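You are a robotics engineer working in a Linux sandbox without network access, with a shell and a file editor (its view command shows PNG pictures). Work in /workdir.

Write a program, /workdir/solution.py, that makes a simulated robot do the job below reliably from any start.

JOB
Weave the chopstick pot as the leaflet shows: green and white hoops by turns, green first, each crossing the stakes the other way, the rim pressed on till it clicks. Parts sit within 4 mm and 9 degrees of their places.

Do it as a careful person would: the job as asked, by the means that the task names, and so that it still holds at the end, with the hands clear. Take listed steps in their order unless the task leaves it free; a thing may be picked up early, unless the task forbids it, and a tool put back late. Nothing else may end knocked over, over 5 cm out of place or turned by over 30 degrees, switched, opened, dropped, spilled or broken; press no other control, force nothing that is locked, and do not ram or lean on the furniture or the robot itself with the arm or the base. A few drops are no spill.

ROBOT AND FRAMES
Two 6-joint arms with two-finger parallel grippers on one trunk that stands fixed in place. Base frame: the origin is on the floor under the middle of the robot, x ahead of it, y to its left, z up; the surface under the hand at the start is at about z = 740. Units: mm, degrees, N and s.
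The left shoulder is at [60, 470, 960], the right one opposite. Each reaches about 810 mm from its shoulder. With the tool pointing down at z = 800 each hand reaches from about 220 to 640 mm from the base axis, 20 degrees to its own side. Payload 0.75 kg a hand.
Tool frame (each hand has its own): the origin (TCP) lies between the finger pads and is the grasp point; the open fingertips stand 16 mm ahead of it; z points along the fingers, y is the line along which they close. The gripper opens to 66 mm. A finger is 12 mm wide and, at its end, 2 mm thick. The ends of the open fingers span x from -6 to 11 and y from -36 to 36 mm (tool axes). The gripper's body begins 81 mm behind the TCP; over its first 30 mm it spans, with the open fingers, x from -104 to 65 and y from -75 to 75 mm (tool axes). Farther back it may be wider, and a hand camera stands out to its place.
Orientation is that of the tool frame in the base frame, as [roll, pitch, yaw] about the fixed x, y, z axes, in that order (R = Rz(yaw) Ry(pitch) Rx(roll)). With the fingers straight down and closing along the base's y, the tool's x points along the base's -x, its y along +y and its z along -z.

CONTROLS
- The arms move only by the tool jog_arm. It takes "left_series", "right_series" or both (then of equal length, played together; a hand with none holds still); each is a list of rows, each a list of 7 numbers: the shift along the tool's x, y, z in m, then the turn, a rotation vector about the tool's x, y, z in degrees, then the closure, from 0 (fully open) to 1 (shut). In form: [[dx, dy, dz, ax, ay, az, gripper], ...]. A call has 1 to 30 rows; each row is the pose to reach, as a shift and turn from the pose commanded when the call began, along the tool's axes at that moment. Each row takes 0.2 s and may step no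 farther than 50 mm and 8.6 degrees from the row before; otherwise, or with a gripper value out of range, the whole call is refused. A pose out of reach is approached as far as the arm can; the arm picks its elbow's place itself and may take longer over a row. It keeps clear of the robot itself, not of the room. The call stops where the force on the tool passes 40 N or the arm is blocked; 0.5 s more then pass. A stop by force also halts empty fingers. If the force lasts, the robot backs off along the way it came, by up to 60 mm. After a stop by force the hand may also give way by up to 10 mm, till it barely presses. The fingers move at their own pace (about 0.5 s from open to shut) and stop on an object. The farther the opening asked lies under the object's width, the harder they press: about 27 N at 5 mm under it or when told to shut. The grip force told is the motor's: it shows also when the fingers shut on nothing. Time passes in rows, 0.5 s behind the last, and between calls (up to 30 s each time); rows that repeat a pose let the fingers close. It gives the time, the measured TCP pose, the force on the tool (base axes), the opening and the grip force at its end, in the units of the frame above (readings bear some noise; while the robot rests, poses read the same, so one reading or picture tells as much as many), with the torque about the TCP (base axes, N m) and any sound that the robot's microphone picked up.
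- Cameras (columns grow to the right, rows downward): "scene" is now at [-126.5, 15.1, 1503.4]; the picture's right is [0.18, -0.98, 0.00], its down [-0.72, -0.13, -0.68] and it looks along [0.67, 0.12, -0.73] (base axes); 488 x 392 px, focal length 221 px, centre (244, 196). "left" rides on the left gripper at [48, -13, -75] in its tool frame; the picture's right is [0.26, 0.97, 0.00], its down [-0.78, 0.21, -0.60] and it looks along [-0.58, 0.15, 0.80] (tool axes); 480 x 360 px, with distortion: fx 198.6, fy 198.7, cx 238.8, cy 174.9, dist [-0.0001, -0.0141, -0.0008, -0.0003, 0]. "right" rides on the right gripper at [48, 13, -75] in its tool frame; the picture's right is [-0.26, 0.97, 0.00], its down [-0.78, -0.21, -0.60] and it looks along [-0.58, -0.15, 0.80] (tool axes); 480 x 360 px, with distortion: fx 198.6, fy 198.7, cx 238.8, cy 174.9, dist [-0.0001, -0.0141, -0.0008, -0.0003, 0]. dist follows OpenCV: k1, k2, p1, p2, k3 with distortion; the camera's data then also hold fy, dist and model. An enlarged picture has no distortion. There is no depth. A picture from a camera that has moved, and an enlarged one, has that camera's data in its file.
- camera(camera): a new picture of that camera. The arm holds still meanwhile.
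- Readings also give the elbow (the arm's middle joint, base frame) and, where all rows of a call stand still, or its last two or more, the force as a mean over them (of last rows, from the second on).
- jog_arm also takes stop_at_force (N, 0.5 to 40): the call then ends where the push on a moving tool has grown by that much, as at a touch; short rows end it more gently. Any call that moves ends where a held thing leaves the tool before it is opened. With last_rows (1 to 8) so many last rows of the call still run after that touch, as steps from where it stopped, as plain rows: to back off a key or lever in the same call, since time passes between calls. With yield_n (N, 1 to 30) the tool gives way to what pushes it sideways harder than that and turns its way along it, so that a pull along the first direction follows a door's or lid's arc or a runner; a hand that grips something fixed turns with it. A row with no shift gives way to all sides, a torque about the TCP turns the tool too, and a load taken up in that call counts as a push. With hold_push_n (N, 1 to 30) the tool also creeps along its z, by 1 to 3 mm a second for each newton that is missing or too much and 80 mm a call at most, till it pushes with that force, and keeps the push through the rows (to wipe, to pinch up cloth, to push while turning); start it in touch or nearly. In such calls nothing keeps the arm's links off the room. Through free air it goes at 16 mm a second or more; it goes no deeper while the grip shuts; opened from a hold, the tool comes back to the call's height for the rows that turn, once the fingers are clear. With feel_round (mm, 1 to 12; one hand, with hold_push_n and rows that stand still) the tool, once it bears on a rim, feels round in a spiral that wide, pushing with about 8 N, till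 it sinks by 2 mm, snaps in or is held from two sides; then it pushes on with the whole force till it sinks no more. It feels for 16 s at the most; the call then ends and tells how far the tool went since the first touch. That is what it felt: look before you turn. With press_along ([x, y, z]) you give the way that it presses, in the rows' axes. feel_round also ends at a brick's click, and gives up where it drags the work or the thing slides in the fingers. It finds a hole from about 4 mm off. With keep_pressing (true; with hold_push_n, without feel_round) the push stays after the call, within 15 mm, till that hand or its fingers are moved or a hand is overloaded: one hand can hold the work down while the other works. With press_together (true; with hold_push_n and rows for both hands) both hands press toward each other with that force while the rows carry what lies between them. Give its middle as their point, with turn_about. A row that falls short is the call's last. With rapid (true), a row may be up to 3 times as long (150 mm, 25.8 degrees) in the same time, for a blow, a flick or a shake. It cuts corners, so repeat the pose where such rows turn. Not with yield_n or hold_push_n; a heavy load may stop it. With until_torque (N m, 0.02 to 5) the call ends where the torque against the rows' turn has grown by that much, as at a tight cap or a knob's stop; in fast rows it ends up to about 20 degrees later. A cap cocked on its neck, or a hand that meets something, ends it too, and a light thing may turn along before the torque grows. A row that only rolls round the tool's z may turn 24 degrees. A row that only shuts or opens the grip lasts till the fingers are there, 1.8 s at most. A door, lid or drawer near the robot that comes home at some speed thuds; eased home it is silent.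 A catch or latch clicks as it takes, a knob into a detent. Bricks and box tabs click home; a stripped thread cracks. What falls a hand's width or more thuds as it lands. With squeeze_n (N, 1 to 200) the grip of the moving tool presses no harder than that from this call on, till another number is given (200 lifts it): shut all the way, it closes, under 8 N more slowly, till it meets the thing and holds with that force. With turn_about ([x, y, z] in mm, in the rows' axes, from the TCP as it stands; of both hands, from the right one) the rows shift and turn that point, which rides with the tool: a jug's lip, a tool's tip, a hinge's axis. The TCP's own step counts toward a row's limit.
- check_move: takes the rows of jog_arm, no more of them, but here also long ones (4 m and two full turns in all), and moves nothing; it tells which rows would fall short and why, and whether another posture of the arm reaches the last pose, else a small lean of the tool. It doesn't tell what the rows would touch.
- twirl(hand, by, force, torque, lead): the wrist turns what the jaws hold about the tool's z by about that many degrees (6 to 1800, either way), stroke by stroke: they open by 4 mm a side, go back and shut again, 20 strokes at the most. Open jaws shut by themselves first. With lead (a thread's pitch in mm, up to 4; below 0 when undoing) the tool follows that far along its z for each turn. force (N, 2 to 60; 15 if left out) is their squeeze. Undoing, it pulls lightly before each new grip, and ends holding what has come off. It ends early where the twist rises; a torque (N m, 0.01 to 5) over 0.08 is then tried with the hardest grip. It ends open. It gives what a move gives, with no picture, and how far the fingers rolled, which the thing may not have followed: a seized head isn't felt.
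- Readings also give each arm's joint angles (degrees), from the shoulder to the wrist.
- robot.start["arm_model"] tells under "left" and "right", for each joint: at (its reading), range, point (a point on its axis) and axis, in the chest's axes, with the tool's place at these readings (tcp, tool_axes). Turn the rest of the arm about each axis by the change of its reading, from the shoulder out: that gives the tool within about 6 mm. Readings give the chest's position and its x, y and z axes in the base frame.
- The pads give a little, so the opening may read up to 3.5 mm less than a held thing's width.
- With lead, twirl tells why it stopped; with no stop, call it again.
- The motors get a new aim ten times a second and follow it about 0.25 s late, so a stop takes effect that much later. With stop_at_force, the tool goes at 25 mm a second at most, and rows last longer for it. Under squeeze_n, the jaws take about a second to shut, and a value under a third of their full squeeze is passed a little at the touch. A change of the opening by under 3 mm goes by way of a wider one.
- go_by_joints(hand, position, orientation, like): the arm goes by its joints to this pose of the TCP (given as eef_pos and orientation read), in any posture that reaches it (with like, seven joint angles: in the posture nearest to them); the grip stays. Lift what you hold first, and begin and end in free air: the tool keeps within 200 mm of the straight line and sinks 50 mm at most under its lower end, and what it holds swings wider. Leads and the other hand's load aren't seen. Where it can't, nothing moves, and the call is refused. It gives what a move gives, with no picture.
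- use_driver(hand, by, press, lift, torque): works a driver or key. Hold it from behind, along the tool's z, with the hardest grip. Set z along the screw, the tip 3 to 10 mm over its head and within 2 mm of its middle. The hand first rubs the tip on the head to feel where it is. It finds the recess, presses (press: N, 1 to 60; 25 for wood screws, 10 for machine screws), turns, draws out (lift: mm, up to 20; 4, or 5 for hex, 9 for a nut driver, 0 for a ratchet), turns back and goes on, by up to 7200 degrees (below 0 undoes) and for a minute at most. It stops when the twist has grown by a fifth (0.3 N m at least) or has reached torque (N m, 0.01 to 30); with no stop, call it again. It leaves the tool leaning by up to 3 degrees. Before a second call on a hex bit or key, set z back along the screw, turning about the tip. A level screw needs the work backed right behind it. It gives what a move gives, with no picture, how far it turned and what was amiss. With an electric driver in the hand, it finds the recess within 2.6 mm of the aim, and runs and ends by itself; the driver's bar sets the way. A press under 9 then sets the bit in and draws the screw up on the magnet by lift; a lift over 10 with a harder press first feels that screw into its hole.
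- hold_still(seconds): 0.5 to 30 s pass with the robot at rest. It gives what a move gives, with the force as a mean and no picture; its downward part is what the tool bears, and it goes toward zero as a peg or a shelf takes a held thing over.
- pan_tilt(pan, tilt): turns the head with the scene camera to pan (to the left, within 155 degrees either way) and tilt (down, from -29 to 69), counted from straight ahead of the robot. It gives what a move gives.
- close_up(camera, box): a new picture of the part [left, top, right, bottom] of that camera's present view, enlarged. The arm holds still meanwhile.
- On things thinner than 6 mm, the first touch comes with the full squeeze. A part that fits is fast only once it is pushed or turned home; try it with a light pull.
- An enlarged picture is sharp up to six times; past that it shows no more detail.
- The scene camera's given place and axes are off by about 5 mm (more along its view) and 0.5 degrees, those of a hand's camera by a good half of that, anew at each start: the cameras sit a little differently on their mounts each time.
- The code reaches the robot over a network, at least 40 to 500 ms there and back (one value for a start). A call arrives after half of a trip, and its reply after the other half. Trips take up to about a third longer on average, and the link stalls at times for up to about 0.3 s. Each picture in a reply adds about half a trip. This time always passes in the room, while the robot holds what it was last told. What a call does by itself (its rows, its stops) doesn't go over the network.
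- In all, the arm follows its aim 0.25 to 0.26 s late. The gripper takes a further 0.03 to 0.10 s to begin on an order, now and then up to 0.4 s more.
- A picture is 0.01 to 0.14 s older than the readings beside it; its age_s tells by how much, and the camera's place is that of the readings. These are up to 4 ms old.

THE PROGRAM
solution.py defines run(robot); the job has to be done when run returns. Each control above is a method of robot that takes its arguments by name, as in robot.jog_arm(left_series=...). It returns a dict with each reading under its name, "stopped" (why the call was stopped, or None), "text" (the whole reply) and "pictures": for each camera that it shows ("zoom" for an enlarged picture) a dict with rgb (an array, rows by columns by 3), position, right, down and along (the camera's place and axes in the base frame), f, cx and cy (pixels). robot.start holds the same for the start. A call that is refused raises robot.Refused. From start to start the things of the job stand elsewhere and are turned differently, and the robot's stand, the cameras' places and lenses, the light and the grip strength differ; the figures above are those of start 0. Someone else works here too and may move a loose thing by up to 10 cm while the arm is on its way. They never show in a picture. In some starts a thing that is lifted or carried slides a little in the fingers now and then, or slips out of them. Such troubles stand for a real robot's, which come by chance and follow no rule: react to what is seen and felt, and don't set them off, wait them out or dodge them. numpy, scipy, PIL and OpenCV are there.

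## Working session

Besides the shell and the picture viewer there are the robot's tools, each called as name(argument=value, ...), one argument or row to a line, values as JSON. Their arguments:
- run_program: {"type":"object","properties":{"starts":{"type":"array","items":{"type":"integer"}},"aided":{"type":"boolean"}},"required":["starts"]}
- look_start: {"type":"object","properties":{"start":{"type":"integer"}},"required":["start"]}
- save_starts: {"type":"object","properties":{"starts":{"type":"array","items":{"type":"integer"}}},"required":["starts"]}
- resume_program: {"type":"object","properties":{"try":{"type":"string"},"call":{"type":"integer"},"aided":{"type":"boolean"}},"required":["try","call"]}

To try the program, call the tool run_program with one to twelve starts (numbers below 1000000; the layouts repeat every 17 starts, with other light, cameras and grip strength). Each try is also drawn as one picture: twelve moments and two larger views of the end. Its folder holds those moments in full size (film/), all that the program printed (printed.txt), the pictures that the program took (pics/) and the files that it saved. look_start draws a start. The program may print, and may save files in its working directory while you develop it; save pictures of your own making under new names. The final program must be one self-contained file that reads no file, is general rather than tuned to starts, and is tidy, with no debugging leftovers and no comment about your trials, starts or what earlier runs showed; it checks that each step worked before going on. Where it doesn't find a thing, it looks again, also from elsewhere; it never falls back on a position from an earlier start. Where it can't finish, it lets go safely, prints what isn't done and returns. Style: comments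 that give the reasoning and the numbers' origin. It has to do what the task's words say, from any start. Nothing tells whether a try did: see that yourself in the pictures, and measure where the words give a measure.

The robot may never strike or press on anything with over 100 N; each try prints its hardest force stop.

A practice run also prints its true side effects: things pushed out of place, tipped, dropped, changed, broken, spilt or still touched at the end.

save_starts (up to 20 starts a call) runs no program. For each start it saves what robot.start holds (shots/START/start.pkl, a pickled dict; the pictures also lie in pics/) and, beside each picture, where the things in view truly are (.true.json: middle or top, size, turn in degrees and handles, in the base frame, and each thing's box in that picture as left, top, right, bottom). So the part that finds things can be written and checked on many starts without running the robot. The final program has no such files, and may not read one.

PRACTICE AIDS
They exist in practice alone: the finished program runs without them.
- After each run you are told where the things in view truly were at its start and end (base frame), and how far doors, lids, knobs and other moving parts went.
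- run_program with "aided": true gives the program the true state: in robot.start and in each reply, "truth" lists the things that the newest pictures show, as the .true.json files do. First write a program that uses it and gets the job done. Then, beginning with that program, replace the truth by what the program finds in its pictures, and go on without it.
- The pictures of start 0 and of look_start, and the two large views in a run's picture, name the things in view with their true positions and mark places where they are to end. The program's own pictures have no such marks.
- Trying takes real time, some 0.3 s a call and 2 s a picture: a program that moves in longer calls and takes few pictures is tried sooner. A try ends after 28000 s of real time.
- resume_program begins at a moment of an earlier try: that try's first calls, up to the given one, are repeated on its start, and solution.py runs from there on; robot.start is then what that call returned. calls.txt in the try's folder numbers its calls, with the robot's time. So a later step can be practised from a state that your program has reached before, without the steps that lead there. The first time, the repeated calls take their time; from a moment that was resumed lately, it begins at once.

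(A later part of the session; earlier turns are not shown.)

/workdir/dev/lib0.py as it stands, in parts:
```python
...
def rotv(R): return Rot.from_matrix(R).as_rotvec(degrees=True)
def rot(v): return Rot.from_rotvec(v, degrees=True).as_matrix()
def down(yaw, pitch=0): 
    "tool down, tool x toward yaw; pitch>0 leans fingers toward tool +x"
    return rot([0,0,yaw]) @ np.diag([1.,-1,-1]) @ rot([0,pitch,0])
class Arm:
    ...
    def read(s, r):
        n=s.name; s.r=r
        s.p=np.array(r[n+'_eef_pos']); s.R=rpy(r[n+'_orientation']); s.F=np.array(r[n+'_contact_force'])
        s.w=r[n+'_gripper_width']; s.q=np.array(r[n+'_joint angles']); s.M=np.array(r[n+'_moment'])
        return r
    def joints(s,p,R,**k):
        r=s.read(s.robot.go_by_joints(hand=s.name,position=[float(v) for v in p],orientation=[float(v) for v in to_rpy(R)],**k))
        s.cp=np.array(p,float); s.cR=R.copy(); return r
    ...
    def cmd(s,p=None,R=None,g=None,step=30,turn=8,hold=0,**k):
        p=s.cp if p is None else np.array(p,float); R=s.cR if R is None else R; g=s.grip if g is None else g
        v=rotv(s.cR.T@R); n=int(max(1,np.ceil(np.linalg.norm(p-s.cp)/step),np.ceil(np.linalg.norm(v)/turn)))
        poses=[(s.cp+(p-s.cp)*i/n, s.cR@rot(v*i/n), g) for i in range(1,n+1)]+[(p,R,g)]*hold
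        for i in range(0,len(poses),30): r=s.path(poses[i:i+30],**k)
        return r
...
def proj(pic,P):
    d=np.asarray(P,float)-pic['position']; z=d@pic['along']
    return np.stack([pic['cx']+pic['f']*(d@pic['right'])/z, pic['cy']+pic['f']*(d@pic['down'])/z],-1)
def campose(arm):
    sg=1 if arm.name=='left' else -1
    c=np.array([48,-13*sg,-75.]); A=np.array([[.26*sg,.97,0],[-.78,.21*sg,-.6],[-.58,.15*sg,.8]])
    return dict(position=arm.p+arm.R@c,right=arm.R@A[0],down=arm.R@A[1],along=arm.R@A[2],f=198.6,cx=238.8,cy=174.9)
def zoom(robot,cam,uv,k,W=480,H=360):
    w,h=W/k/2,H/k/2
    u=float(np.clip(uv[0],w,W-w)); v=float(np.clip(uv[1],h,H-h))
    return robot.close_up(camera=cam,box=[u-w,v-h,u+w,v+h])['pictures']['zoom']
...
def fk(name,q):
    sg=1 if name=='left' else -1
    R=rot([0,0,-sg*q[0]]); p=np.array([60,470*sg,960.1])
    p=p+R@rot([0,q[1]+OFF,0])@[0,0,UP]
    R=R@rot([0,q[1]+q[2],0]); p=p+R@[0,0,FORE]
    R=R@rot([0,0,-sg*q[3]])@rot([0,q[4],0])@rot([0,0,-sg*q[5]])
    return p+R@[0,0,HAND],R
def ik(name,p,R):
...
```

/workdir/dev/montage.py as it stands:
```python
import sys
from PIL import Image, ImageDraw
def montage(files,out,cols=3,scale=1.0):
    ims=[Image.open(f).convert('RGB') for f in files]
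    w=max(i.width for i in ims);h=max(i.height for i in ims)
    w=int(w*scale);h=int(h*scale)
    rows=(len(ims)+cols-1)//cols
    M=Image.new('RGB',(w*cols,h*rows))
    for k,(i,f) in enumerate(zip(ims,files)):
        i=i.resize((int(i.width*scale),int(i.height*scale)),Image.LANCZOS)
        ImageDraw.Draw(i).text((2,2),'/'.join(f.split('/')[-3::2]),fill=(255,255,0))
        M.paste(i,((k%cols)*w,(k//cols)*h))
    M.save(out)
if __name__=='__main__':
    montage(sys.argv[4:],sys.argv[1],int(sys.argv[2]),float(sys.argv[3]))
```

```bash
cd /workdir; cat runs/005_start0/printed.txt
```

```text
joints t 2.9 p [449.1 298.1 949.4] p-cmd [-0.9 -1.9 -0.6] dq [ 0.26  0.35 -0.39  0.05  0.55  0.25] F [ 2.9 -2.5  7.3] M [0.07 0.4  0.06]
hold t 4.5 p [448.8 298.6 948.6] p-cmd [-1.2 -1.4 -1.4] dq [ 0.22  0.36 -0.26  0.03  0.5   0.11] F [ 0.8 -1.9  6.5] M [0.11 0.38 0.04]
hold t 7.1 p [448.7 299.  948. ] p-cmd [-1.3 -1.  -2. ] dq [ 0.18  0.41 -0.21  0.02  0.5   0.08] F [ 0.2 -1.5  4.8] M [0.07 0.29 0.03]
zero t 7.9 p [448.7 299.1 947.8] p-cmd [-1.3 -0.9 -2.2] dq [ 0.17  0.42 -0.18  0.02  0.47  0.07] F [ 0.2 -1.1  4.9] M [0.06 0.28 0.05]
zero t 8.8 p [448.6 299.2 947.6] p-cmd [-1.4 -0.8 -2.4] dq [ 0.16  0.4  -0.12  0.02  0.42  0.16] F [0.9 0.6 3.9] M [0.06 0.27 0.06]
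ax0   1 t 9.6 p [448.5 299.1 947.3] p-cmd [-2.5 -0.9 -2.7] dq [0.24 0.24 0.18 0.02 0.28 0.23] F [-1.4  0.3  3.2] M [0.04 0.21 0.03]
ax0   1 t 10.4 p [448.9 299.3 946.2] p-cmd [-3.1 -0.7 -3.8] dq [0.21 0.32 0.28 0.1  0.31 0.08] F [-7.   2.5  1. ] M [0.01 0.11 0.04]
ax0   1 t 11.2 p [449.2 300.3 945. ] p-cmd [-3.8  0.3 -5. ] dq [0.13 0.32 0.52 0.08 0.27 0.01] F [-12.9   6.1  -1.9] M [-0.06 -0.04  0.05]
ax0   1 t 12.0 p [450.3 300.4 944.7] p-cmd [-3.7  0.4 -5.3] dq [ 0.11  0.28  0.64  0.09  0.09 -0.01] F [-15.8   5.7  -3.2] M [-0.18 -0.34  0.05]
ax0  -1 t 12.8 p [450.5 300.4 944.8] p-cmd [-2.5  0.4 -5.2] dq [ 0.05  0.48  0.32  0.09  0.21 -0.08] F [-11.2   5.5  -2.2] M [-0.08 -0.08  0.  ]
ax0  -1 t 13.6 p [450.6 300.4 944.8] p-cmd [-1.4  0.4 -5.2] dq [-0.01  0.67  0.05  0.09  0.3  -0.14] F [-3.3  1.3  0.9] M [-0.01  0.06  0.03]
ax0  -1 t 14.4 p [450.6 300.4 944.7] p-cmd [-0.4  0.4 -5.3] dq [-0.07  0.84 -0.19  0.09  0.36 -0.19] F [ 3.9 -2.2  4.2] M [0.12 0.28 0.05]
ax0  -1 t 15.2 p [449.9 300.8 943.8] p-cmd [-0.1  0.8 -6.2] dq [-0.12  1.04 -0.3   0.06  0.48 -0.24] F [ 7.9 -4.5  5.2] M [0.06 0.35 0.05]
ax0  -1 t 16.1 p [448.3 301.3 942.1] p-cmd [-0.7  1.3 -7.9] dq [-0.14  1.12 -0.08  0.04  0.37 -0.25] F [10.9 -3.9  4.2] M [ 0.08  0.39 -0.04]
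ax0  -1 t 16.9 p [447.6 301.9 940.9] p-cmd [-0.4  1.9 -9.1] dq [-0.22  1.33 -0.14  0.01  0.42 -0.32] F [11.3 -5.4  3.4] M [ 0.11  0.41 -0.01]
ax0  -1 t 17.7 p [446.4 302.1 939.3] p-cmd [ -0.6   2.1 -10.7] dq [-0.27  1.51 -0.08  0.09  0.39 -0.39] F [12.5 -4.1  3.1] M [ 0.13  0.35 -0.05]
ax0   1 t 18.5 p [446.1 302.3 938.1] p-cmd [ -1.9   2.3 -11.9] dq [-0.18  1.34  0.41 -0.01  0.06 -0.27] F [ 2.4 -1.  -1. ] M [-0.01  0.08 -0.02]
ax0   1 t 19.4 p [446.1 302.3 938.2] p-cmd [ -2.9   2.3 -11.8] dq [-0.13  1.1   0.74  0.   -0.13 -0.23] F [-5.4  3.  -4.3] M [-0.07 -0.13  0.01]
ax0   1 t 20.2 p [446.3 302.2 938.4] p-cmd [ -3.7   2.2 -11.6] dq [-0.07  0.96  0.9   0.   -0.16 -0.17] F [-5.4  2.5 -3.5] M [-0.1  -0.1   0.01]
ax0  10 t 21.0 p [454.9 300.8 944.8] p-cmd [-5.1  0.8 -5.2] dq [ 0.17 -0.13  1.23  0.   -0.3   0.17] F [-16.2   5.7  -5. ] M [-0.2  -0.28  0.06]
ax0   0 t 21.8 p [455.6 300.9 944.7] p-cmd [-4.4  0.9 -5.3] dq [ 0.12 -0.01  1.08  0.   -0.26  0.12] F [-14.8   5.4  -3.4] M [-0.12 -0.16  0.05]
ax0 -10 t 22.6 p [450.7 301.6 938.6] p-cmd [  0.7   1.6 -11.4] dq [-0.23  1.73 -0.28 -0.    0.27 -0.33] F [12.9 -5.3  2.7] M [ 0.14  0.36 -0.02]
ax0   0 t 23.4 p [450.3 301.6 938.2] p-cmd [  0.3   1.6 -11.8] dq [-0.21  1.68 -0.14 -0.    0.17 -0.31] F [12.7 -4.2  2. ] M [ 0.14  0.36 -0.04]
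ax1   1 t 24.3 p [450.  301.7 938.1] p-cmd [  0.    0.7 -11.9] dq [-0.08  1.77 -0.24 -0.01  0.28 -0.17] F [13.2 -5.2  2.4] M [ 0.07  0.3  -0.01]
ax1   1 t 25.1 p [449.8 301.8 937.9] p-cmd [ -0.2  -0.2 -12.1] dq [ 0.04  1.81 -0.26 -0.01  0.26 -0.05] F [13.8 -6.6  2.8] M [0.14 0.36 0.  ]
ax1   1 t 25.9 p [449.7 301.9 937.8] p-cmd [ -0.3  -1.1 -12.2] dq [ 0.16  1.87 -0.32 -0.01  0.27  0.07] F [12.7 -5.8  3. ] M [0.11 0.32 0.  ]
ax1   1 t 26.7 p [449.7 302.7 937.3] p-cmd [ -0.3  -1.3 -12.7] dq [ 0.14  1.92 -0.3   0.09  0.2   0.12] F [13.4 -6.4  1.8] M [0.14 0.34 0.02]
ax1  -1 t 27.5 p [449.6 302.8 937.3] p-cmd [ -0.4  -0.2 -12.7] dq [ 0.01  1.88 -0.25  0.08  0.29 -0.01] F [11.4 -5.9  2.2] M [0.13 0.33 0.06]
ax1  -1 t 28.3 p [449.6 302.9 937.2] p-cmd [ -0.4   0.9 -12.8] dq [-0.08  1.74 -0.02 -0.01  0.09 -0.08] F [13.5 -5.3  2. ] M [0.11 0.37 0.  ]
ax1  -1 t 29.1 p [449.5 302.9 937.2] p-cmd [ -0.5   1.9 -12.8] dq [-0.2   1.65  0.12 -0.01  0.04 -0.2 ] F [ 6.7 -2.8 -0.6] M [-0.01  0.05 -0.01]
ax1  -1 t 29.9 p [449.3 302.2 937.3] p-cmd [ -0.7   2.2 -12.7] dq [-0.23  1.59  0.19 -0.01  0.04 -0.32] F [ 2.5 -0.5 -2.9] M [-0.01 -0.02 -0.03]
ax1  -1 t 30.7 p [448.7 300.9 937.6] p-cmd [ -1.3   1.9 -12.4] dq [-0.16  1.49  0.27 -0.01  0.05 -0.26] F [-0.5  1.3 -4.7] M [-0.07 -0.12 -0.04]
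ax1  -1 t 31.6 p [448.3 300.  937.6] p-cmd [ -1.7   2.  -12.4] dq [-0.15  1.42  0.38 -0.    0.01 -0.25] F [-6.3  3.2 -5.4] M [-0.15 -0.32 -0.05]
ax1  -1 t 32.4 p [448.4 299.3 937.8] p-cmd [ -1.6   2.3 -12.2] dq [-0.2   1.34  0.46  0.01 -0.08 -0.3 ] F [-4.5  2.5 -3.9] M [-0.06 -0.12  0.01]
ax1   1 t 33.2 p [448.5 299.2 938. ] p-cmd [ -1.5   1.2 -12. ] dq [-0.07  1.42  0.29  0.01 -0.   -0.17] F [ 0.4 -0.7 -2.3] M [ 0.01 -0.03  0.  ]
ax1   1 t 34.0 p [448.5 299.2 938. ] p-cmd [ -1.5   0.2 -12. ] dq [ 0.05  1.5   0.18  0.01  0.03 -0.05] F [ 4.1 -2.5 -1.8] M [-0.01  0.01  0.01]
ax1   1 t 34.8 p [448.5 299.2 938.1] p-cmd [ -1.5  -0.8 -11.9] dq [0.18 1.56 0.06 0.01 0.09 0.08] F [ 9.4 -4.8  2.5] M [0.09 0.32 0.06]
ax1  10 t 35.6 p [448.8 307.  935.2] p-cmd [ -1.2  -3.  -14.8] dq [ 0.43  2.26 -0.37  0.02  0.33  0.43] F [15.7 -8.6  1.6] M [0.1  0.41 0.04]
ax1   0 t 36.4 p [448.5 308.1 935. ] p-cmd [ -1.5  -1.9 -15. ] dq [ 0.31  2.15 -0.16  0.02  0.23  0.31] F [15.5 -7.8  1.4] M [0.12 0.37 0.05]
ax1 -10 t 37.2 p [446.5 302.9 935. ] p-cmd [ -3.5   2.9 -15. ] dq [-0.19  1.47  0.84  0.04 -0.09 -0.3 ] F [-3.6  1.7 -4.1] M [ 0.07  0.2  -0.03]
ax1   0 t 38.0 p [446.5 302.5 935.3] p-cmd [ -3.5   2.5 -14.7] dq [-0.14  1.48  0.76  0.04 -0.02 -0.25] F [-2.4  2.3 -3.6] M [ 0.06  0.15 -0.02]
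ax2   1 t 38.9 p [446.7 302.4 935.5] p-cmd [ -3.3   2.4 -15.5] dq [-0.15  1.5   0.89  0.06 -0.27 -0.26] F [-7.7  2.9 -6.1] M [-0.13 -0.25  0.  ]
ax2   1 t 39.7 p [447.  301.9 936.7] p-cmd [ -3.    1.9 -15.3] dq [-0.1   1.57  0.75  0.06 -0.19 -0.21] F [-3.6  2.6 -6.1] M [-0.17 -0.36  0.01]
ax2   1 t 40.5 p [446.7 302.  937.1] p-cmd [ -3.3   2.  -15.9] dq [-0.09  1.6   0.82  0.05 -0.2  -0.2 ] F [-7.1  3.4 -7.6] M [-0.21 -0.36 -0.01]
ax2   1 t 41.3 p [446.6 301.9 937.6] p-cmd [ -3.4   1.9 -16.4] dq [-0.07  1.68  0.81  0.03 -0.17 -0.17] F [-5.1  2.5 -7. ] M [-0.21 -0.39 -0.05]
ax2  -1 t 42.1 p [446.8 301.8 937.9] p-cmd [ -3.2   1.8 -15.1] dq [-0.07  1.59  0.68  0.05 -0.05 -0.18] F [-0.8  1.3 -3.9] M [ 0.02  0.04 -0.04]
ax2  -1 t 42.9 p [446.9 301.7 938.1] p-cmd [ -3.1   1.7 -13.9] dq [-0.06  1.55  0.5   0.05  0.17 -0.17] F [ 0.6  1.2 -2.1] M [ 0.09  0.22 -0.02]
ax2  -1 t 43.7 p [447.5 301.6 938.3] p-cmd [ -2.5   1.6 -12.7] dq [-0.05  1.45  0.39 -0.03  0.16 -0.14] F [ 3.9 -0.8 -0.3] M [ 0.19  0.38 -0.06]
ax2  -1 t 44.5 p [448.4 301.1 938.5] p-cmd [ -1.6   1.1 -11.5] dq [-0.05  1.39  0.25  0.    0.08 -0.15] F [ 9.  -3.6  2.4] M [0.14 0.34 0.01]
ax2  -1 t 45.3 p [448.6 301.  938.4] p-cmd [ -1.4   1.  -10.6] dq [-0.06  1.31  0.17  0.02  0.12 -0.16] F [ 5.7 -2.5  1.1] M [0.11 0.39 0.  ]
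ax2  -1 t 46.1 p [448.6 301.  938.4] p-cmd [-1.4  1.  -9.6] dq [-0.06  1.26  0.05  0.02  0.3  -0.16] F [ 4.7 -2.6  0.7] M [ 0.11  0.34 -0.03]
ax2  -1 t 46.9 p [448.8 300.8 938.1] p-cmd [-1.2  0.8 -8.9] dq [-0.05  1.21 -0.01  0.03  0.31 -0.15] F [ 6.8 -2.7  2.4] M [0.19 0.36 0.  ]
ax2   1 t 47.8 p [448.9 300.7 938. ] p-cmd [ -1.1   0.7 -10. ] dq [-0.05  1.23  0.18  0.04  0.01 -0.15] F [ 7.4 -3.4  2. ] M [ 0.14  0.34 -0.03]
ax2   1 t 48.6 p [448.9 300.7 938. ] p-cmd [ -1.1   0.7 -11. ] dq [-0.05  1.28  0.3   0.04 -0.17 -0.15] F [ 1.3  0.3 -0.6] M [-0.03 -0.06 -0.01]
ax2   1 t 49.4 p [448.8 300.8 938.1] p-cmd [ -1.2   0.8 -11.9] dq [-0.05  1.31  0.44  0.04 -0.34 -0.16] F [ 2.5 -2.  -2.1] M [-0.17 -0.34  0.  ]
ax2  10 t 50.2 p [446.4 302.  941.4] p-cmd [ -3.6   2.  -18.6] dq [-0.06  1.78  1.1   0.02 -0.45 -0.16] F [-4.8  1.1 -8.4] M [-0.16 -0.33  0.02]
ax2   0 t 51.0 p [446.4 302.1 941.8] p-cmd [ -3.6   2.1 -18.2] dq [-0.08  1.75  1.06  0.02 -0.39 -0.18] F [-4.3  1.2 -8.6] M [-0.21 -0.33  0.01]
ax2 -10 t 51.8 p [450.1 300.4 941.7] p-cmd [ 0.1  0.4 -8.3] dq [-0.08  1.28 -0.24  0.05  0.28 -0.19] F [ 8.8 -4.5  3.8] M [0.18 0.32 0.04]
ax2   0 t 52.6 p [450.1 300.5 941.6] p-cmd [ 0.1  0.5 -8.4] dq [-0.09  1.28 -0.22  0.05  0.25 -0.2 ] F [ 8.9 -4.1  2.8] M [0.15 0.37 0.01]
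down60 t 53.6 p [453.5 300.8 889.7] p-cmd [ 3.5  0.8 -0.3] dq [-0.27  0.69 -1.03 -0.04  0.64 -0.25] F [ 3.6 -1.9  6.2] M [0.12 0.28 0.05]
zero t 54.4 p [453.4 301.  888.6] p-cmd [ 3.4  1.  -1.4] dq [-0.29  0.75 -0.89 -0.04  0.44 -0.27] F [ 2.8 -3.4  6.2] M [0.15 0.37 0.06]
up60 t 55.4 p [449.6 302.5 927.7] p-cmd [ -0.4   2.5 -22.3] dq [-0.28  2.78  0.34 -0.02 -0.4  -0.36] F [-2.5  2.5 -8.9] M [-0.18 -0.3  -0.05]
zero t 56.2 p [449.6 302.3 928.7] p-cmd [ -0.4   2.3 -21.3] dq [-0.25  2.73  0.21 -0.02 -0.23 -0.34] F [-1.4  1.5 -8.8] M [-0.18 -0.38 -0.04]
real 55.07861876487732
```

```bash
cd /workdir; cat > /tmp/t.py <<'EOF'
exec(open('/workdir/dev/lib0.py').read())
import re
def jac(name,q):
    p,R=fk(name,q); J=np.zeros((6,6))
    for i in range(6):
        d=np.zeros(6); d[i]=1e-3
        p2,R2=fk(name,q+d); J[:3,i]=(p2-p)/np.radians(1e-3)/1000; J[3:,i]=rotv(R2@R.T)/1e-3
    return J
R=down(150,0)
for l in open('runs/005_start0/printed.txt'):
    m=re.findall(r'\[([^\]]*)\]',l)
    if len(m)<5: continue
    p,e,dq,F,M=[np.array(x.split(),float) for x in m]
    q=ik('left',p-e,R)+dq
    tau=jac('left',q).T@np.r_[F,M]
    print(l[:8],'q',q[[0,1,2,4]],'dq',dq[[0,1,2,4,5]],'tau',tau[[0,1,2,4,5]])
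EOF
python3 /tmp/t.py
```

```text
joints t q [23.81 15.73 90.42 74.36] dq [ 0.26  0.35 -0.39  0.55  0.25] tau [ 0.41 -2.75 -2.73 -0.32  0.06]
hold t 4 q [23.77 15.74 90.55 74.31] dq [ 0.22  0.36 -0.26  0.5   0.11] tau [ 0.56 -2.39 -1.89  0.11  0.04]
hold t 7 q [23.73 15.79 90.6  74.31] dq [ 0.18  0.41 -0.21  0.5   0.08] tau [ 0.52 -1.75 -1.3   0.15  0.03]
zero t 7 q [23.72 15.8  90.63 74.28] dq [ 0.17  0.42 -0.18  0.47  0.07] tau [ 0.34 -1.81 -1.3   0.17  0.05]
zero t 8 q [23.71 15.78 90.69 74.23] dq [ 0.16  0.4  -0.12  0.42  0.16] tau [-0.45 -1.39 -1.01  0.16  0.06]
ax0   1  q [23.74 15.78 90.74 74.17] dq [0.24 0.24 0.18 0.28 0.23] tau [ 0.09 -1.13 -0.3   0.5   0.03]
ax0   1  q [23.66 16.03 90.59 74.28] dq [0.21 0.32 0.28 0.31 0.08] tau [ 0.18 -0.22  1.94  1.59  0.04]
ax0   1  q [23.52 16.2  90.58 74.32] dq [0.13 0.32 0.52 0.27 0.01] tau [-0.23  0.96  4.56  2.78  0.05]
ax0   1  q [23.45 16.33 90.45 74.23] dq [ 0.11  0.28  0.64  0.09 -0.01] tau [0.41 1.24 5.33 2.95 0.05]
ax0  -1  q [23.44 16.36 90.38 74.26] dq [ 0.05  0.48  0.32  0.21 -0.08] tau [-0.25  1.02  4.09  2.38 -0.  ]
ax0  -1  q [23.44 16.38 90.36 74.27] dq [-0.01  0.67  0.05  0.3  -0.14] tau [ 0.02 -0.28  0.81  0.76  0.03]
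ax0  -1  q [23.43 16.38 90.37 74.25] dq [-0.07  0.84 -0.19  0.36 -0.19] tau [ 0.15 -1.55 -2.16 -0.57  0.05]
ax0  -1  q [23.43 16.42 90.51 74.29] dq [-0.12  1.04 -0.3   0.48 -0.24] tau [ 0.37 -2.01 -3.72 -1.44  0.05]
ax0  -1  q [23.47 16.33 90.98 74.1 ] dq [-0.14  1.12 -0.08  0.37 -0.25] tau [-0.28 -1.6  -4.13 -1.9  -0.04]
ax0  -1  q [23.44 16.37 91.17 74.07] dq [-0.22  1.33 -0.14  0.42 -0.32] tau [ 0.2  -1.26 -4.16 -2.06 -0.01]
ax0  -1  q [23.44 16.38 91.47 73.96] dq [-0.27  1.51 -0.08  0.39 -0.39] tau [-0.46 -1.21 -4.31 -2.22 -0.05]
ax0   1  q [23.48 16.38 91.72 73.71] dq [-0.18  1.34  0.41  0.06 -0.27] tau [ 0.    0.43 -0.41 -0.46 -0.02]
ax0   1  q [23.48 16.31 91.8  73.6 ] dq [-0.13  1.1   0.74 -0.13 -0.23] tau [-0.26  1.8   2.85  1.06  0.01]
ax0   1  q [23.48 16.34 91.71 73.65] dq [-0.07  0.96  0.9  -0.16 -0.17] tau [-0.07  1.47  2.59  1.04  0.01]
ax0  10  q [23.2  16.94 89.52 74.34] dq [ 0.17 -0.13  1.23 -0.3   0.17] tau [0.43 2.07 5.97 3.07 0.06]
ax0   0  q [23.15 17.06 89.37 74.38] dq [ 0.12 -0.01  1.08 -0.26  0.12] tau [0.32 1.51 5.25 2.94 0.05]
ax0 -10  q [23.32 17.11 90.53 74.08] dq [-0.23  1.73 -0.28  0.27 -0.33] tau [-0.08 -1.06 -4.42 -2.38 -0.02]
ax0   0  q [23.34 17.06 90.67 73.98] dq [-0.21  1.68 -0.14  0.17 -0.31] tau [-0.46 -0.76 -4.05 -2.26 -0.04]
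ax1   1  q [23.35 17.07 90.68 74.06] dq [-0.08  1.77 -0.24  0.28 -0.17] tau [-0.18 -1.03 -4.5  -2.51 -0.01]
ax1   1  q [23.34 17.04 90.77 74.  ] dq [ 0.04  1.81 -0.26  0.26 -0.05] tau [ 0.25 -1.14 -4.85 -2.65 -0.  ]
ax1   1  q [23.34 17.03 90.81 73.98] dq [ 0.16  1.87 -0.32  0.27  0.07] tau [ 0.13 -1.25 -4.57 -2.43 -0.  ]
ax1   1  q [23.2  17.01 90.94 73.87] dq [ 0.14  1.92 -0.3   0.2   0.12] tau [ 0.23 -0.73 -4.47 -2.58  0.02]
ax1  -1  q [23.19 17.04 90.88 74.  ] dq [ 0.01  1.88 -0.25  0.29 -0.01] tau [ 0.33 -0.87 -4.   -2.19  0.06]
ax1  -1  q [23.22 16.97 91.01 73.83] dq [-0.08  1.74 -0.02  0.09 -0.08] tau [-0.19 -0.8  -4.41 -2.5  -0.  ]
ax1  -1  q [23.23 16.95 91.04 73.82] dq [-0.2   1.65  0.12  0.04 -0.2 ] tau [-0.02  0.13 -1.91 -1.41 -0.01]
ax1  -1  q [23.32 16.97 91.   73.85] dq [-0.23  1.59  0.19  0.04 -0.32] tau [-0.19  1.15  0.06 -0.54 -0.03]
ax1  -1  q [23.52 16.94 90.97 73.9 ] dq [-0.16  1.49  0.27  0.05 -0.26] tau [-0.38  1.88  1.46  0.03 -0.04]
ax1  -1  q [23.65 16.94 90.97 73.89] dq [-0.15  1.42  0.38  0.01 -0.25] tau [-0.12  2.09  3.21  1.02 -0.05]
ax1  -1  q [23.72 16.94 90.94 73.84] dq [-0.2   1.34  0.46 -0.08 -0.3 ] tau [-0.21  1.64  2.45  0.87  0.01]
ax1   1  q [23.73 16.94 90.88 73.88] dq [-0.07  1.42  0.29 -0.   -0.17] tau [ 0.2   0.94  0.43 -0.17  0.  ]
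ax1   1  q [23.73 16.95 90.88 73.88] dq [ 0.05  1.5   0.18  0.03 -0.05] tau [ 0.26  0.66 -0.88 -0.96  0.01]
ax1   1  q [23.73 16.94 90.87 73.9 ] dq [0.18 1.56 0.06 0.09 0.08] tau [ 0.2  -0.96 -3.44 -1.76  0.06]
ax1  10  q [22.74 16.93 91.49 73.81] dq [ 0.43  2.26 -0.37  0.33  0.43] tau [ 0.74 -0.7  -5.27 -3.13  0.04]
ax1   0  q [22.62 16.82 91.7  73.71] dq [ 0.31  2.15 -0.16  0.23  0.31] tau [ 0.47 -0.64 -5.1  -3.06  0.05]
ax1 -10  q [23.36 16.85 91.65 73.72] dq [-0.19  1.47  0.84 -0.09 -0.3 ] tau [-0.03  2.04  2.52  0.97 -0.03]
ax1   0  q [23.41 16.86 91.57 73.79] dq [-0.14  1.48  0.76 -0.02 -0.25] tau [-0.47  1.76  2.08  0.76 -0.02]
ax2   1  q [23.4  16.82 91.58 73.72] dq [-0.15  1.5   0.89 -0.27 -0.26] tau [ 0.17  2.49  3.83  1.31 -0.  ]
ax2   1  q [23.45 16.84 91.32 73.97] dq [-0.1   1.57  0.75 -0.19 -0.21] tau [-0.41  2.28  2.57  0.42  0.01]
ax2   1  q [23.46 16.82 91.27 74.13] dq [-0.09  1.6   0.82 -0.2  -0.2 ] tau [-0.11  2.97  4.    1.1  -0.01]
ax2   1  q [23.48 16.85 91.13 74.34] dq [-0.07  1.68  0.81 -0.17 -0.17] tau [-0.06  2.64  3.16  0.63 -0.05]
ax2  -1  q [23.48 16.81 91.13 74.28] dq [-0.07  1.59  0.68 -0.05 -0.18] tau [-0.33  1.72  1.49  0.26 -0.04]
ax2  -1  q [23.49 16.82 91.07 74.33] dq [-0.06  1.55  0.5   0.17 -0.17] tau [-0.55  1.12  0.8   0.21 -0.02]
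ax2  -1  q [23.5  16.77 91.08 74.15] dq [-0.05  1.45  0.39  0.16 -0.14] tau [-0.29  0.47 -0.63 -0.36 -0.06]
ax2  -1  q [23.5  16.77 91.06 73.89] dq [-0.05  1.39  0.25  0.08 -0.15] tau [-0.13 -0.86 -3.13 -1.55  0.01]
ax2  -1  q [23.49 16.74 91.1  73.76] dq [-0.06  1.31  0.17  0.12 -0.16] tau [ 0.01 -0.2  -1.72 -0.84 -0.  ]
ax2  -1  q [23.49 16.74 91.1  73.76] dq [-0.06  1.26  0.05  0.3  -0.16] tau [ 0.25 -0.06 -1.4  -0.71 -0.03]
ax2  -1  q [23.5  16.75 91.16 73.6 ] dq [-0.05  1.21 -0.01  0.31 -0.15] tau [-0.1  -0.77 -2.4  -1.04  0.  ]
ax2   1  q [23.5  16.71 91.23 73.47] dq [-0.05  1.23  0.18  0.01 -0.15] tau [ 0.1  -0.66 -2.57 -1.25 -0.03]
ax2   1  q [23.5  16.71 91.23 73.47] dq [-0.05  1.28  0.3  -0.17 -0.15] tau [-0.33  0.16 -0.21 -0.28 -0.01]
ax2   1  q [23.5  16.69 91.25 73.47] dq [-0.05  1.31  0.44 -0.34 -0.16] tau [ 0.35  0.44 -0.69 -1.01 -0.  ]
ax2  10  q [23.49 16.65 90.67 75.1 ] dq [-0.06  1.78  1.1  -0.45 -0.16] tau [0.36 3.26 3.37 0.53 0.02]
ax2   0  q [23.47 16.62 90.63 75.16] dq [-0.08  1.75  1.06 -0.39 -0.18] tau [0.25 3.32 3.28 0.42 0.01]
ax2 -10  q [23.47 16.66 90.57 74.09] dq [-0.08  1.28 -0.24  0.28 -0.19] tau [ 0.22 -1.43 -3.55 -1.59  0.04]
ax2   0  q [23.46 16.66 90.59 74.06] dq [-0.09  1.28 -0.22  0.25 -0.2 ] tau [ 0.08 -0.97 -3.22 -1.54  0.01]
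down60 t q [23.28 20.18 95.82 64.3 ] dq [-0.27  0.69 -1.03  0.64 -0.25] tau [ 0.09 -2.64 -2.71 -0.5   0.05]
zero t 5 q [23.26 20.24 95.96 64.1 ] dq [-0.29  0.75 -0.89  0.44 -0.27] tau [ 0.8  -2.54 -2.56 -0.38  0.06]
up60 t 5 q [23.27 18.16 91.15 73.41] dq [-0.28  2.78  0.34 -0.4  -0.36] tau [-0.51  3.53  3.07  0.22 -0.05]
zero t 5 q [23.3  18.11 91.02 73.58] dq [-0.25  2.73  0.21 -0.23 -0.34] tau [-0.31  3.37  2.55 -0.13 -0.04]
```

```bash
cd /workdir; cat runs/004_start0/pics/007_zoom.json runs/004_start0/pics/009_zoom.json; python3 - <<'EOF'
from PIL import Image
a=Image.open('runs/004_start0/pics/007_zoom.png').crop((100,50,360,300)).resize((1040,1000),Image.BICUBIC)
b=Image.open('runs/004_start0/pics/009_zoom.png').crop((170,50,450,220)).resize((840,510),Image.BICUBIC)
c=Image.open('runs/004_start0/pics/026_zoom.png').crop((110,110,390,270)).resize((840,480),Image.BICUBIC)
M=Image.new('RGB',(1880,1000));M.paste(a,(0,0));M.paste(b,(1040,0));M.paste(c,(1040,515));M.save('/tmp/m.png')
EOF
```

```text
{"position": [467.2, 181.6, 976.8], "right": [0.2663, 0.9517, 0.153], "down": [0.9333, -0.2943, 0.2058], "along": [0.2409, 0.0879, -0.9665], "f": 493.0, "cx": 278.8, "cy": 152.5, "age_s": 0.035}{"position": [467.3, 181.7, 976.8], "right": [0.2663, 0.9517, 0.153], "down": [0.9333, -0.2942, 0.2059], "along": [0.241, 0.0879, -0.9665], "f": 1187.6, "cx": 381.7, "cy": 271.1, "age_s": 0.034}
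```

View /tmp/m.png

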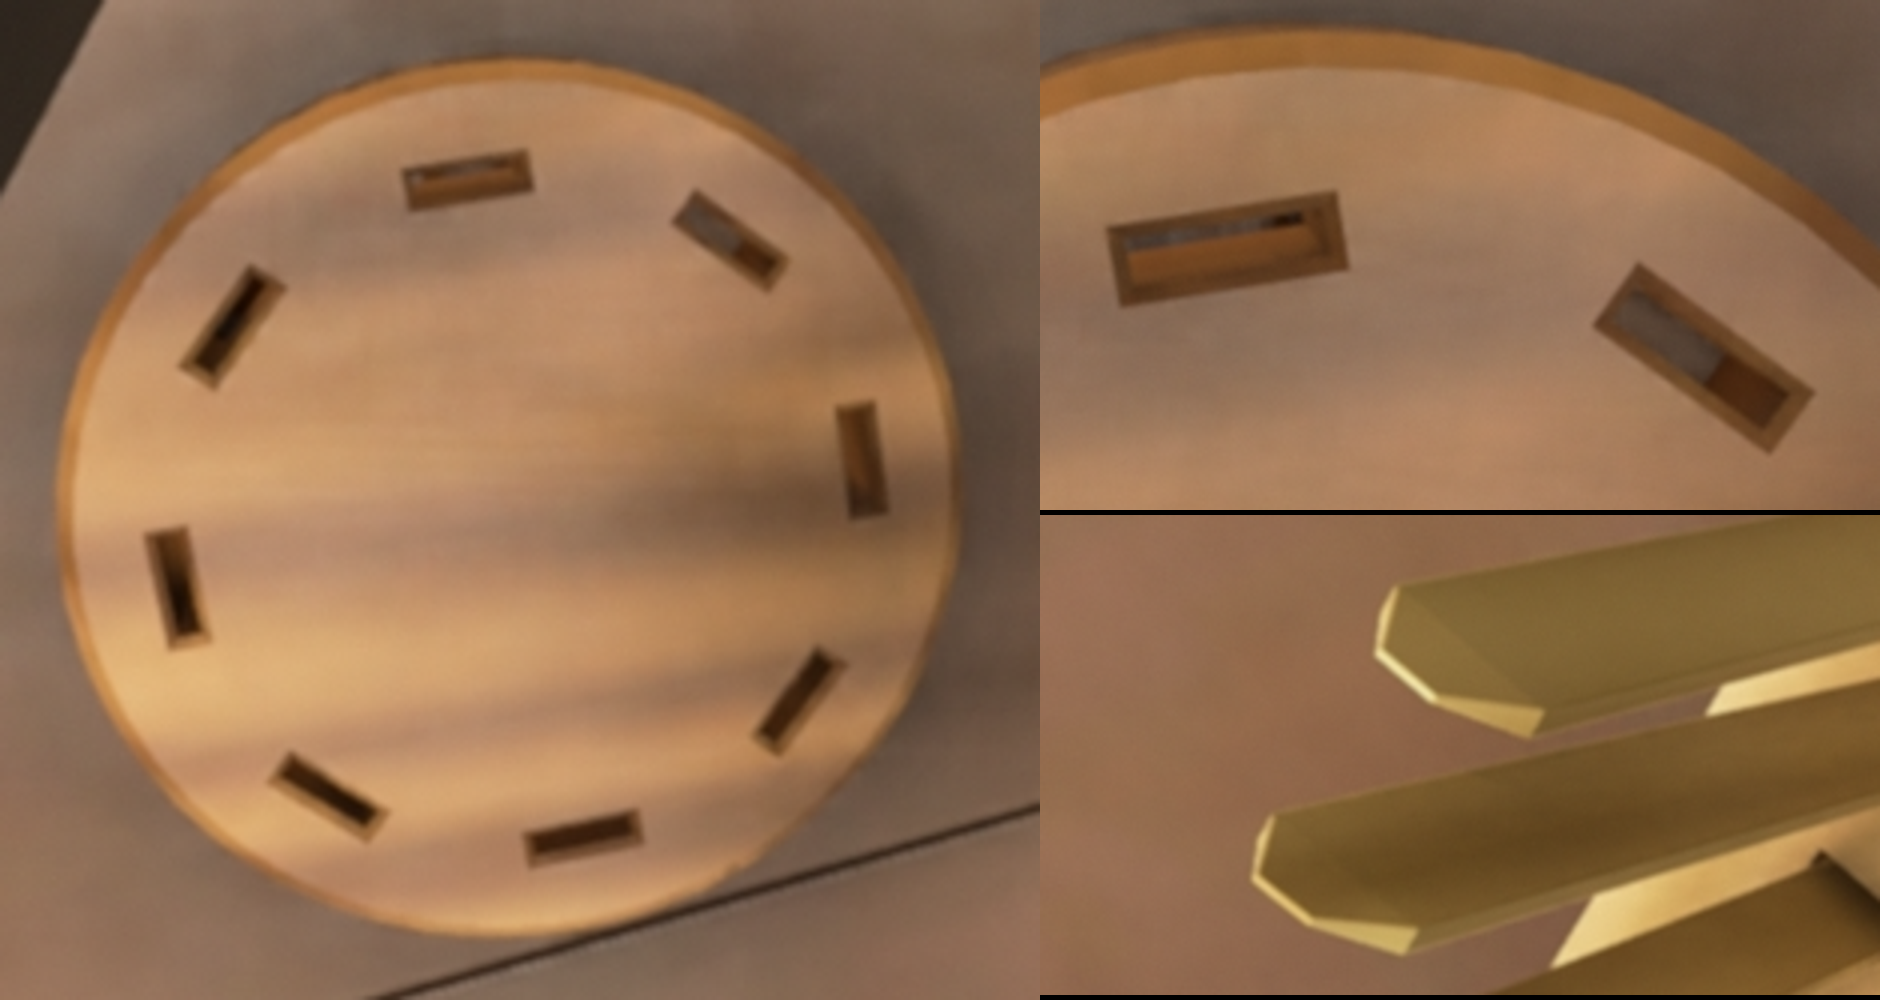

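```bash
cd /workdir; cat > dev/e3.py <<'EOF'
def run(robot):
    L=Arm(robot,'left'); Rr=Arm(robot,'right')
    tr=robot.start['truth']
    foot=np.array([t for t in tr if 'foot' in t['name']][0]['centre'])+[0,0,13]
    Rr.joints([330,-400,1000],down(180))
    log=[]
    def shot(tag,P,k=3.3):
        z=zoom(robot,'left',proj(campose(L),P),k)
        log.append(dict(tag=tag,pic=z,p=L.p,R=L.R,q=L.q,cp=L.cp,cR=L.cR,F=L.F,M=L.M,t=L.r['time_s']))
    az=np.degrees(np.arctan2(foot[1]-470,foot[0]-60))+180
    for dy in (0,45,90,135,160,90,0,-45,-90,-135,-160,-90,0):
        R=down(az+dy)
        L.cmd(foot+[0,0,150],R); shot(f'yaw{dy}',foot)
    for i,ax in enumerate(np.eye(3)):
        A=rot([0,0,az])@ax
        for st in (4,4,-4,-4,-4,-4,4,4):
            L.cmd(L.cp+A*st*(2 if i==2 else 1)); shot(f'ax{i} {st}',foot)
    for i,ax in enumerate(np.eye(3)):
        A=rot([0,0,az])@ax
        for st in (4,4,-4,-4,-4,-4,4,4):
            L.cmd(L.cp,rot(A*st)@L.cR); shot(f'rot{i} {st}',foot)
    for dz in (100,50,100,200):
        L.cmd(foot+[0,0,dz],down(az)); shot(f'z{dz}',foot,2)
    for c in [np.array(t['centre']) for t in tr if 'hoop' in t['name'] and abs(t['centre'][0]-450)<5 and t['centre'][1]>0]:
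        R=down(az+20,-20)
        R=down(az+20,25)
        L.cmd(c+[0,0,160]-R@[48,-13,-75],R); shot('hoop',c,2.6)
        for d in ([30,0,0],[-30,0,0]): shot('hoop',c+d,5)
    pickle.dump(log,open('log.pkl','wb'))
EOF
cat dev/lib0.py dev/e3.py > solution.py
```

```text
(no output)
```

run_program(
  starts=[3],
  aided=true,
)

```text
start 3: the program ran to its end; ended at 127 s after 135 calls; force stops 0; side effects: none; picture: runs/006_start3/film.png
truly, at the start (base frame, mm): wooden pot foot middle [465.0, 210.0, 753.0], turned 4.0 degrees; bamboo stake middle [331.0, 222.0, 821.0], turned -115.0 degrees; bamboo stake middle [321.0, 200.0, 821.0], turned -115.0 degrees; bamboo stake middle [307.0, 172.0, 821.0], turned -115.0 degrees; bamboo stake middle [297.0, 149.0, 821.0], turned -115.0 degrees; bamboo stake middle [284.0, 121.0, 821.0], turned -115.0 degrees; bamboo stake middle [273.0, 99.0, 821.0], turned -115.0 degrees; bamboo stake middle [262.0, 73.0, 821.0], turned -115.0 degrees; bamboo stake middle [248.0, 45.0, 821.0], turned -115.0 degrees; strap hoop middle [260.0, 345.0, 747.0], turned -77.0 degrees; strap hoop middle [293.0, -44.0, 747.0], turned -84.0 degrees; strap hoop middle [310.0, 471.0, 747.0], turned 74.0 degrees; strap hoop middle [274.0, -171.0, 747.0], turned -36.0 degrees; strap hoop middle [450.0, 367.0, 747.0], turned 12.0 degrees; strap hoop middle [412.0, -49.0, 747.0], turned 170.0 degrees; strap hoop middle [575.0, 571.0, 747.0], turned -77.0 degrees
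truly, at the end (base frame, mm): wooden pot foot middle [465.0, 210.0, 753.0], turned 4.0 degrees; bamboo stake middle [331.0, 222.0, 821.0], turned -115.0 degrees; bamboo stake middle [321.0, 200.0, 821.0], turned -115.0 degrees; bamboo stake middle [307.0, 172.0, 821.0], turned -115.0 degrees; bamboo stake middle [297.0, 149.0, 821.0], turned -115.0 degrees; bamboo stake middle [284.0, 121.0, 821.0], turned -115.0 degrees; bamboo stake middle [273.0, 99.0, 821.0], turned -115.0 degrees; bamboo stake middle [262.0, 73.0, 821.0], turned -115.0 degrees; bamboo stake middle [248.0, 45.0, 821.0], turned -115.0 degrees; strap hoop middle [260.0, 345.0, 747.0], turned -77.0 degrees; strap hoop middle [293.0, -44.0, 747.0], turned -84.0 degrees; strap hoop middle [310.0, 471.0, 747.0], turned 74.0 degrees; strap hoop middle [274.0, -171.0, 747.0], turned -36.0 degrees; strap hoop middle [450.0, 367.0, 747.0], turned 12.0 degrees; strap hoop middle [412.0, -49.0, 747.0], turned 170.0 degrees; strap hoop middle [575.0, 571.0, 747.0], turned -77.0 degrees
```

```bash
cd /workdir; cat runs/006_start3/printed.txt; f=($(ls runs/006_start3/pics/*zoom.png)); python3 dev/montage.py /tmp/m.png 4 1 ${f[0]} ${f[2]} ${f[4]} ${f[8]} ${f[10]} ${f[@]: -7}
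```

```text
(no output)
```

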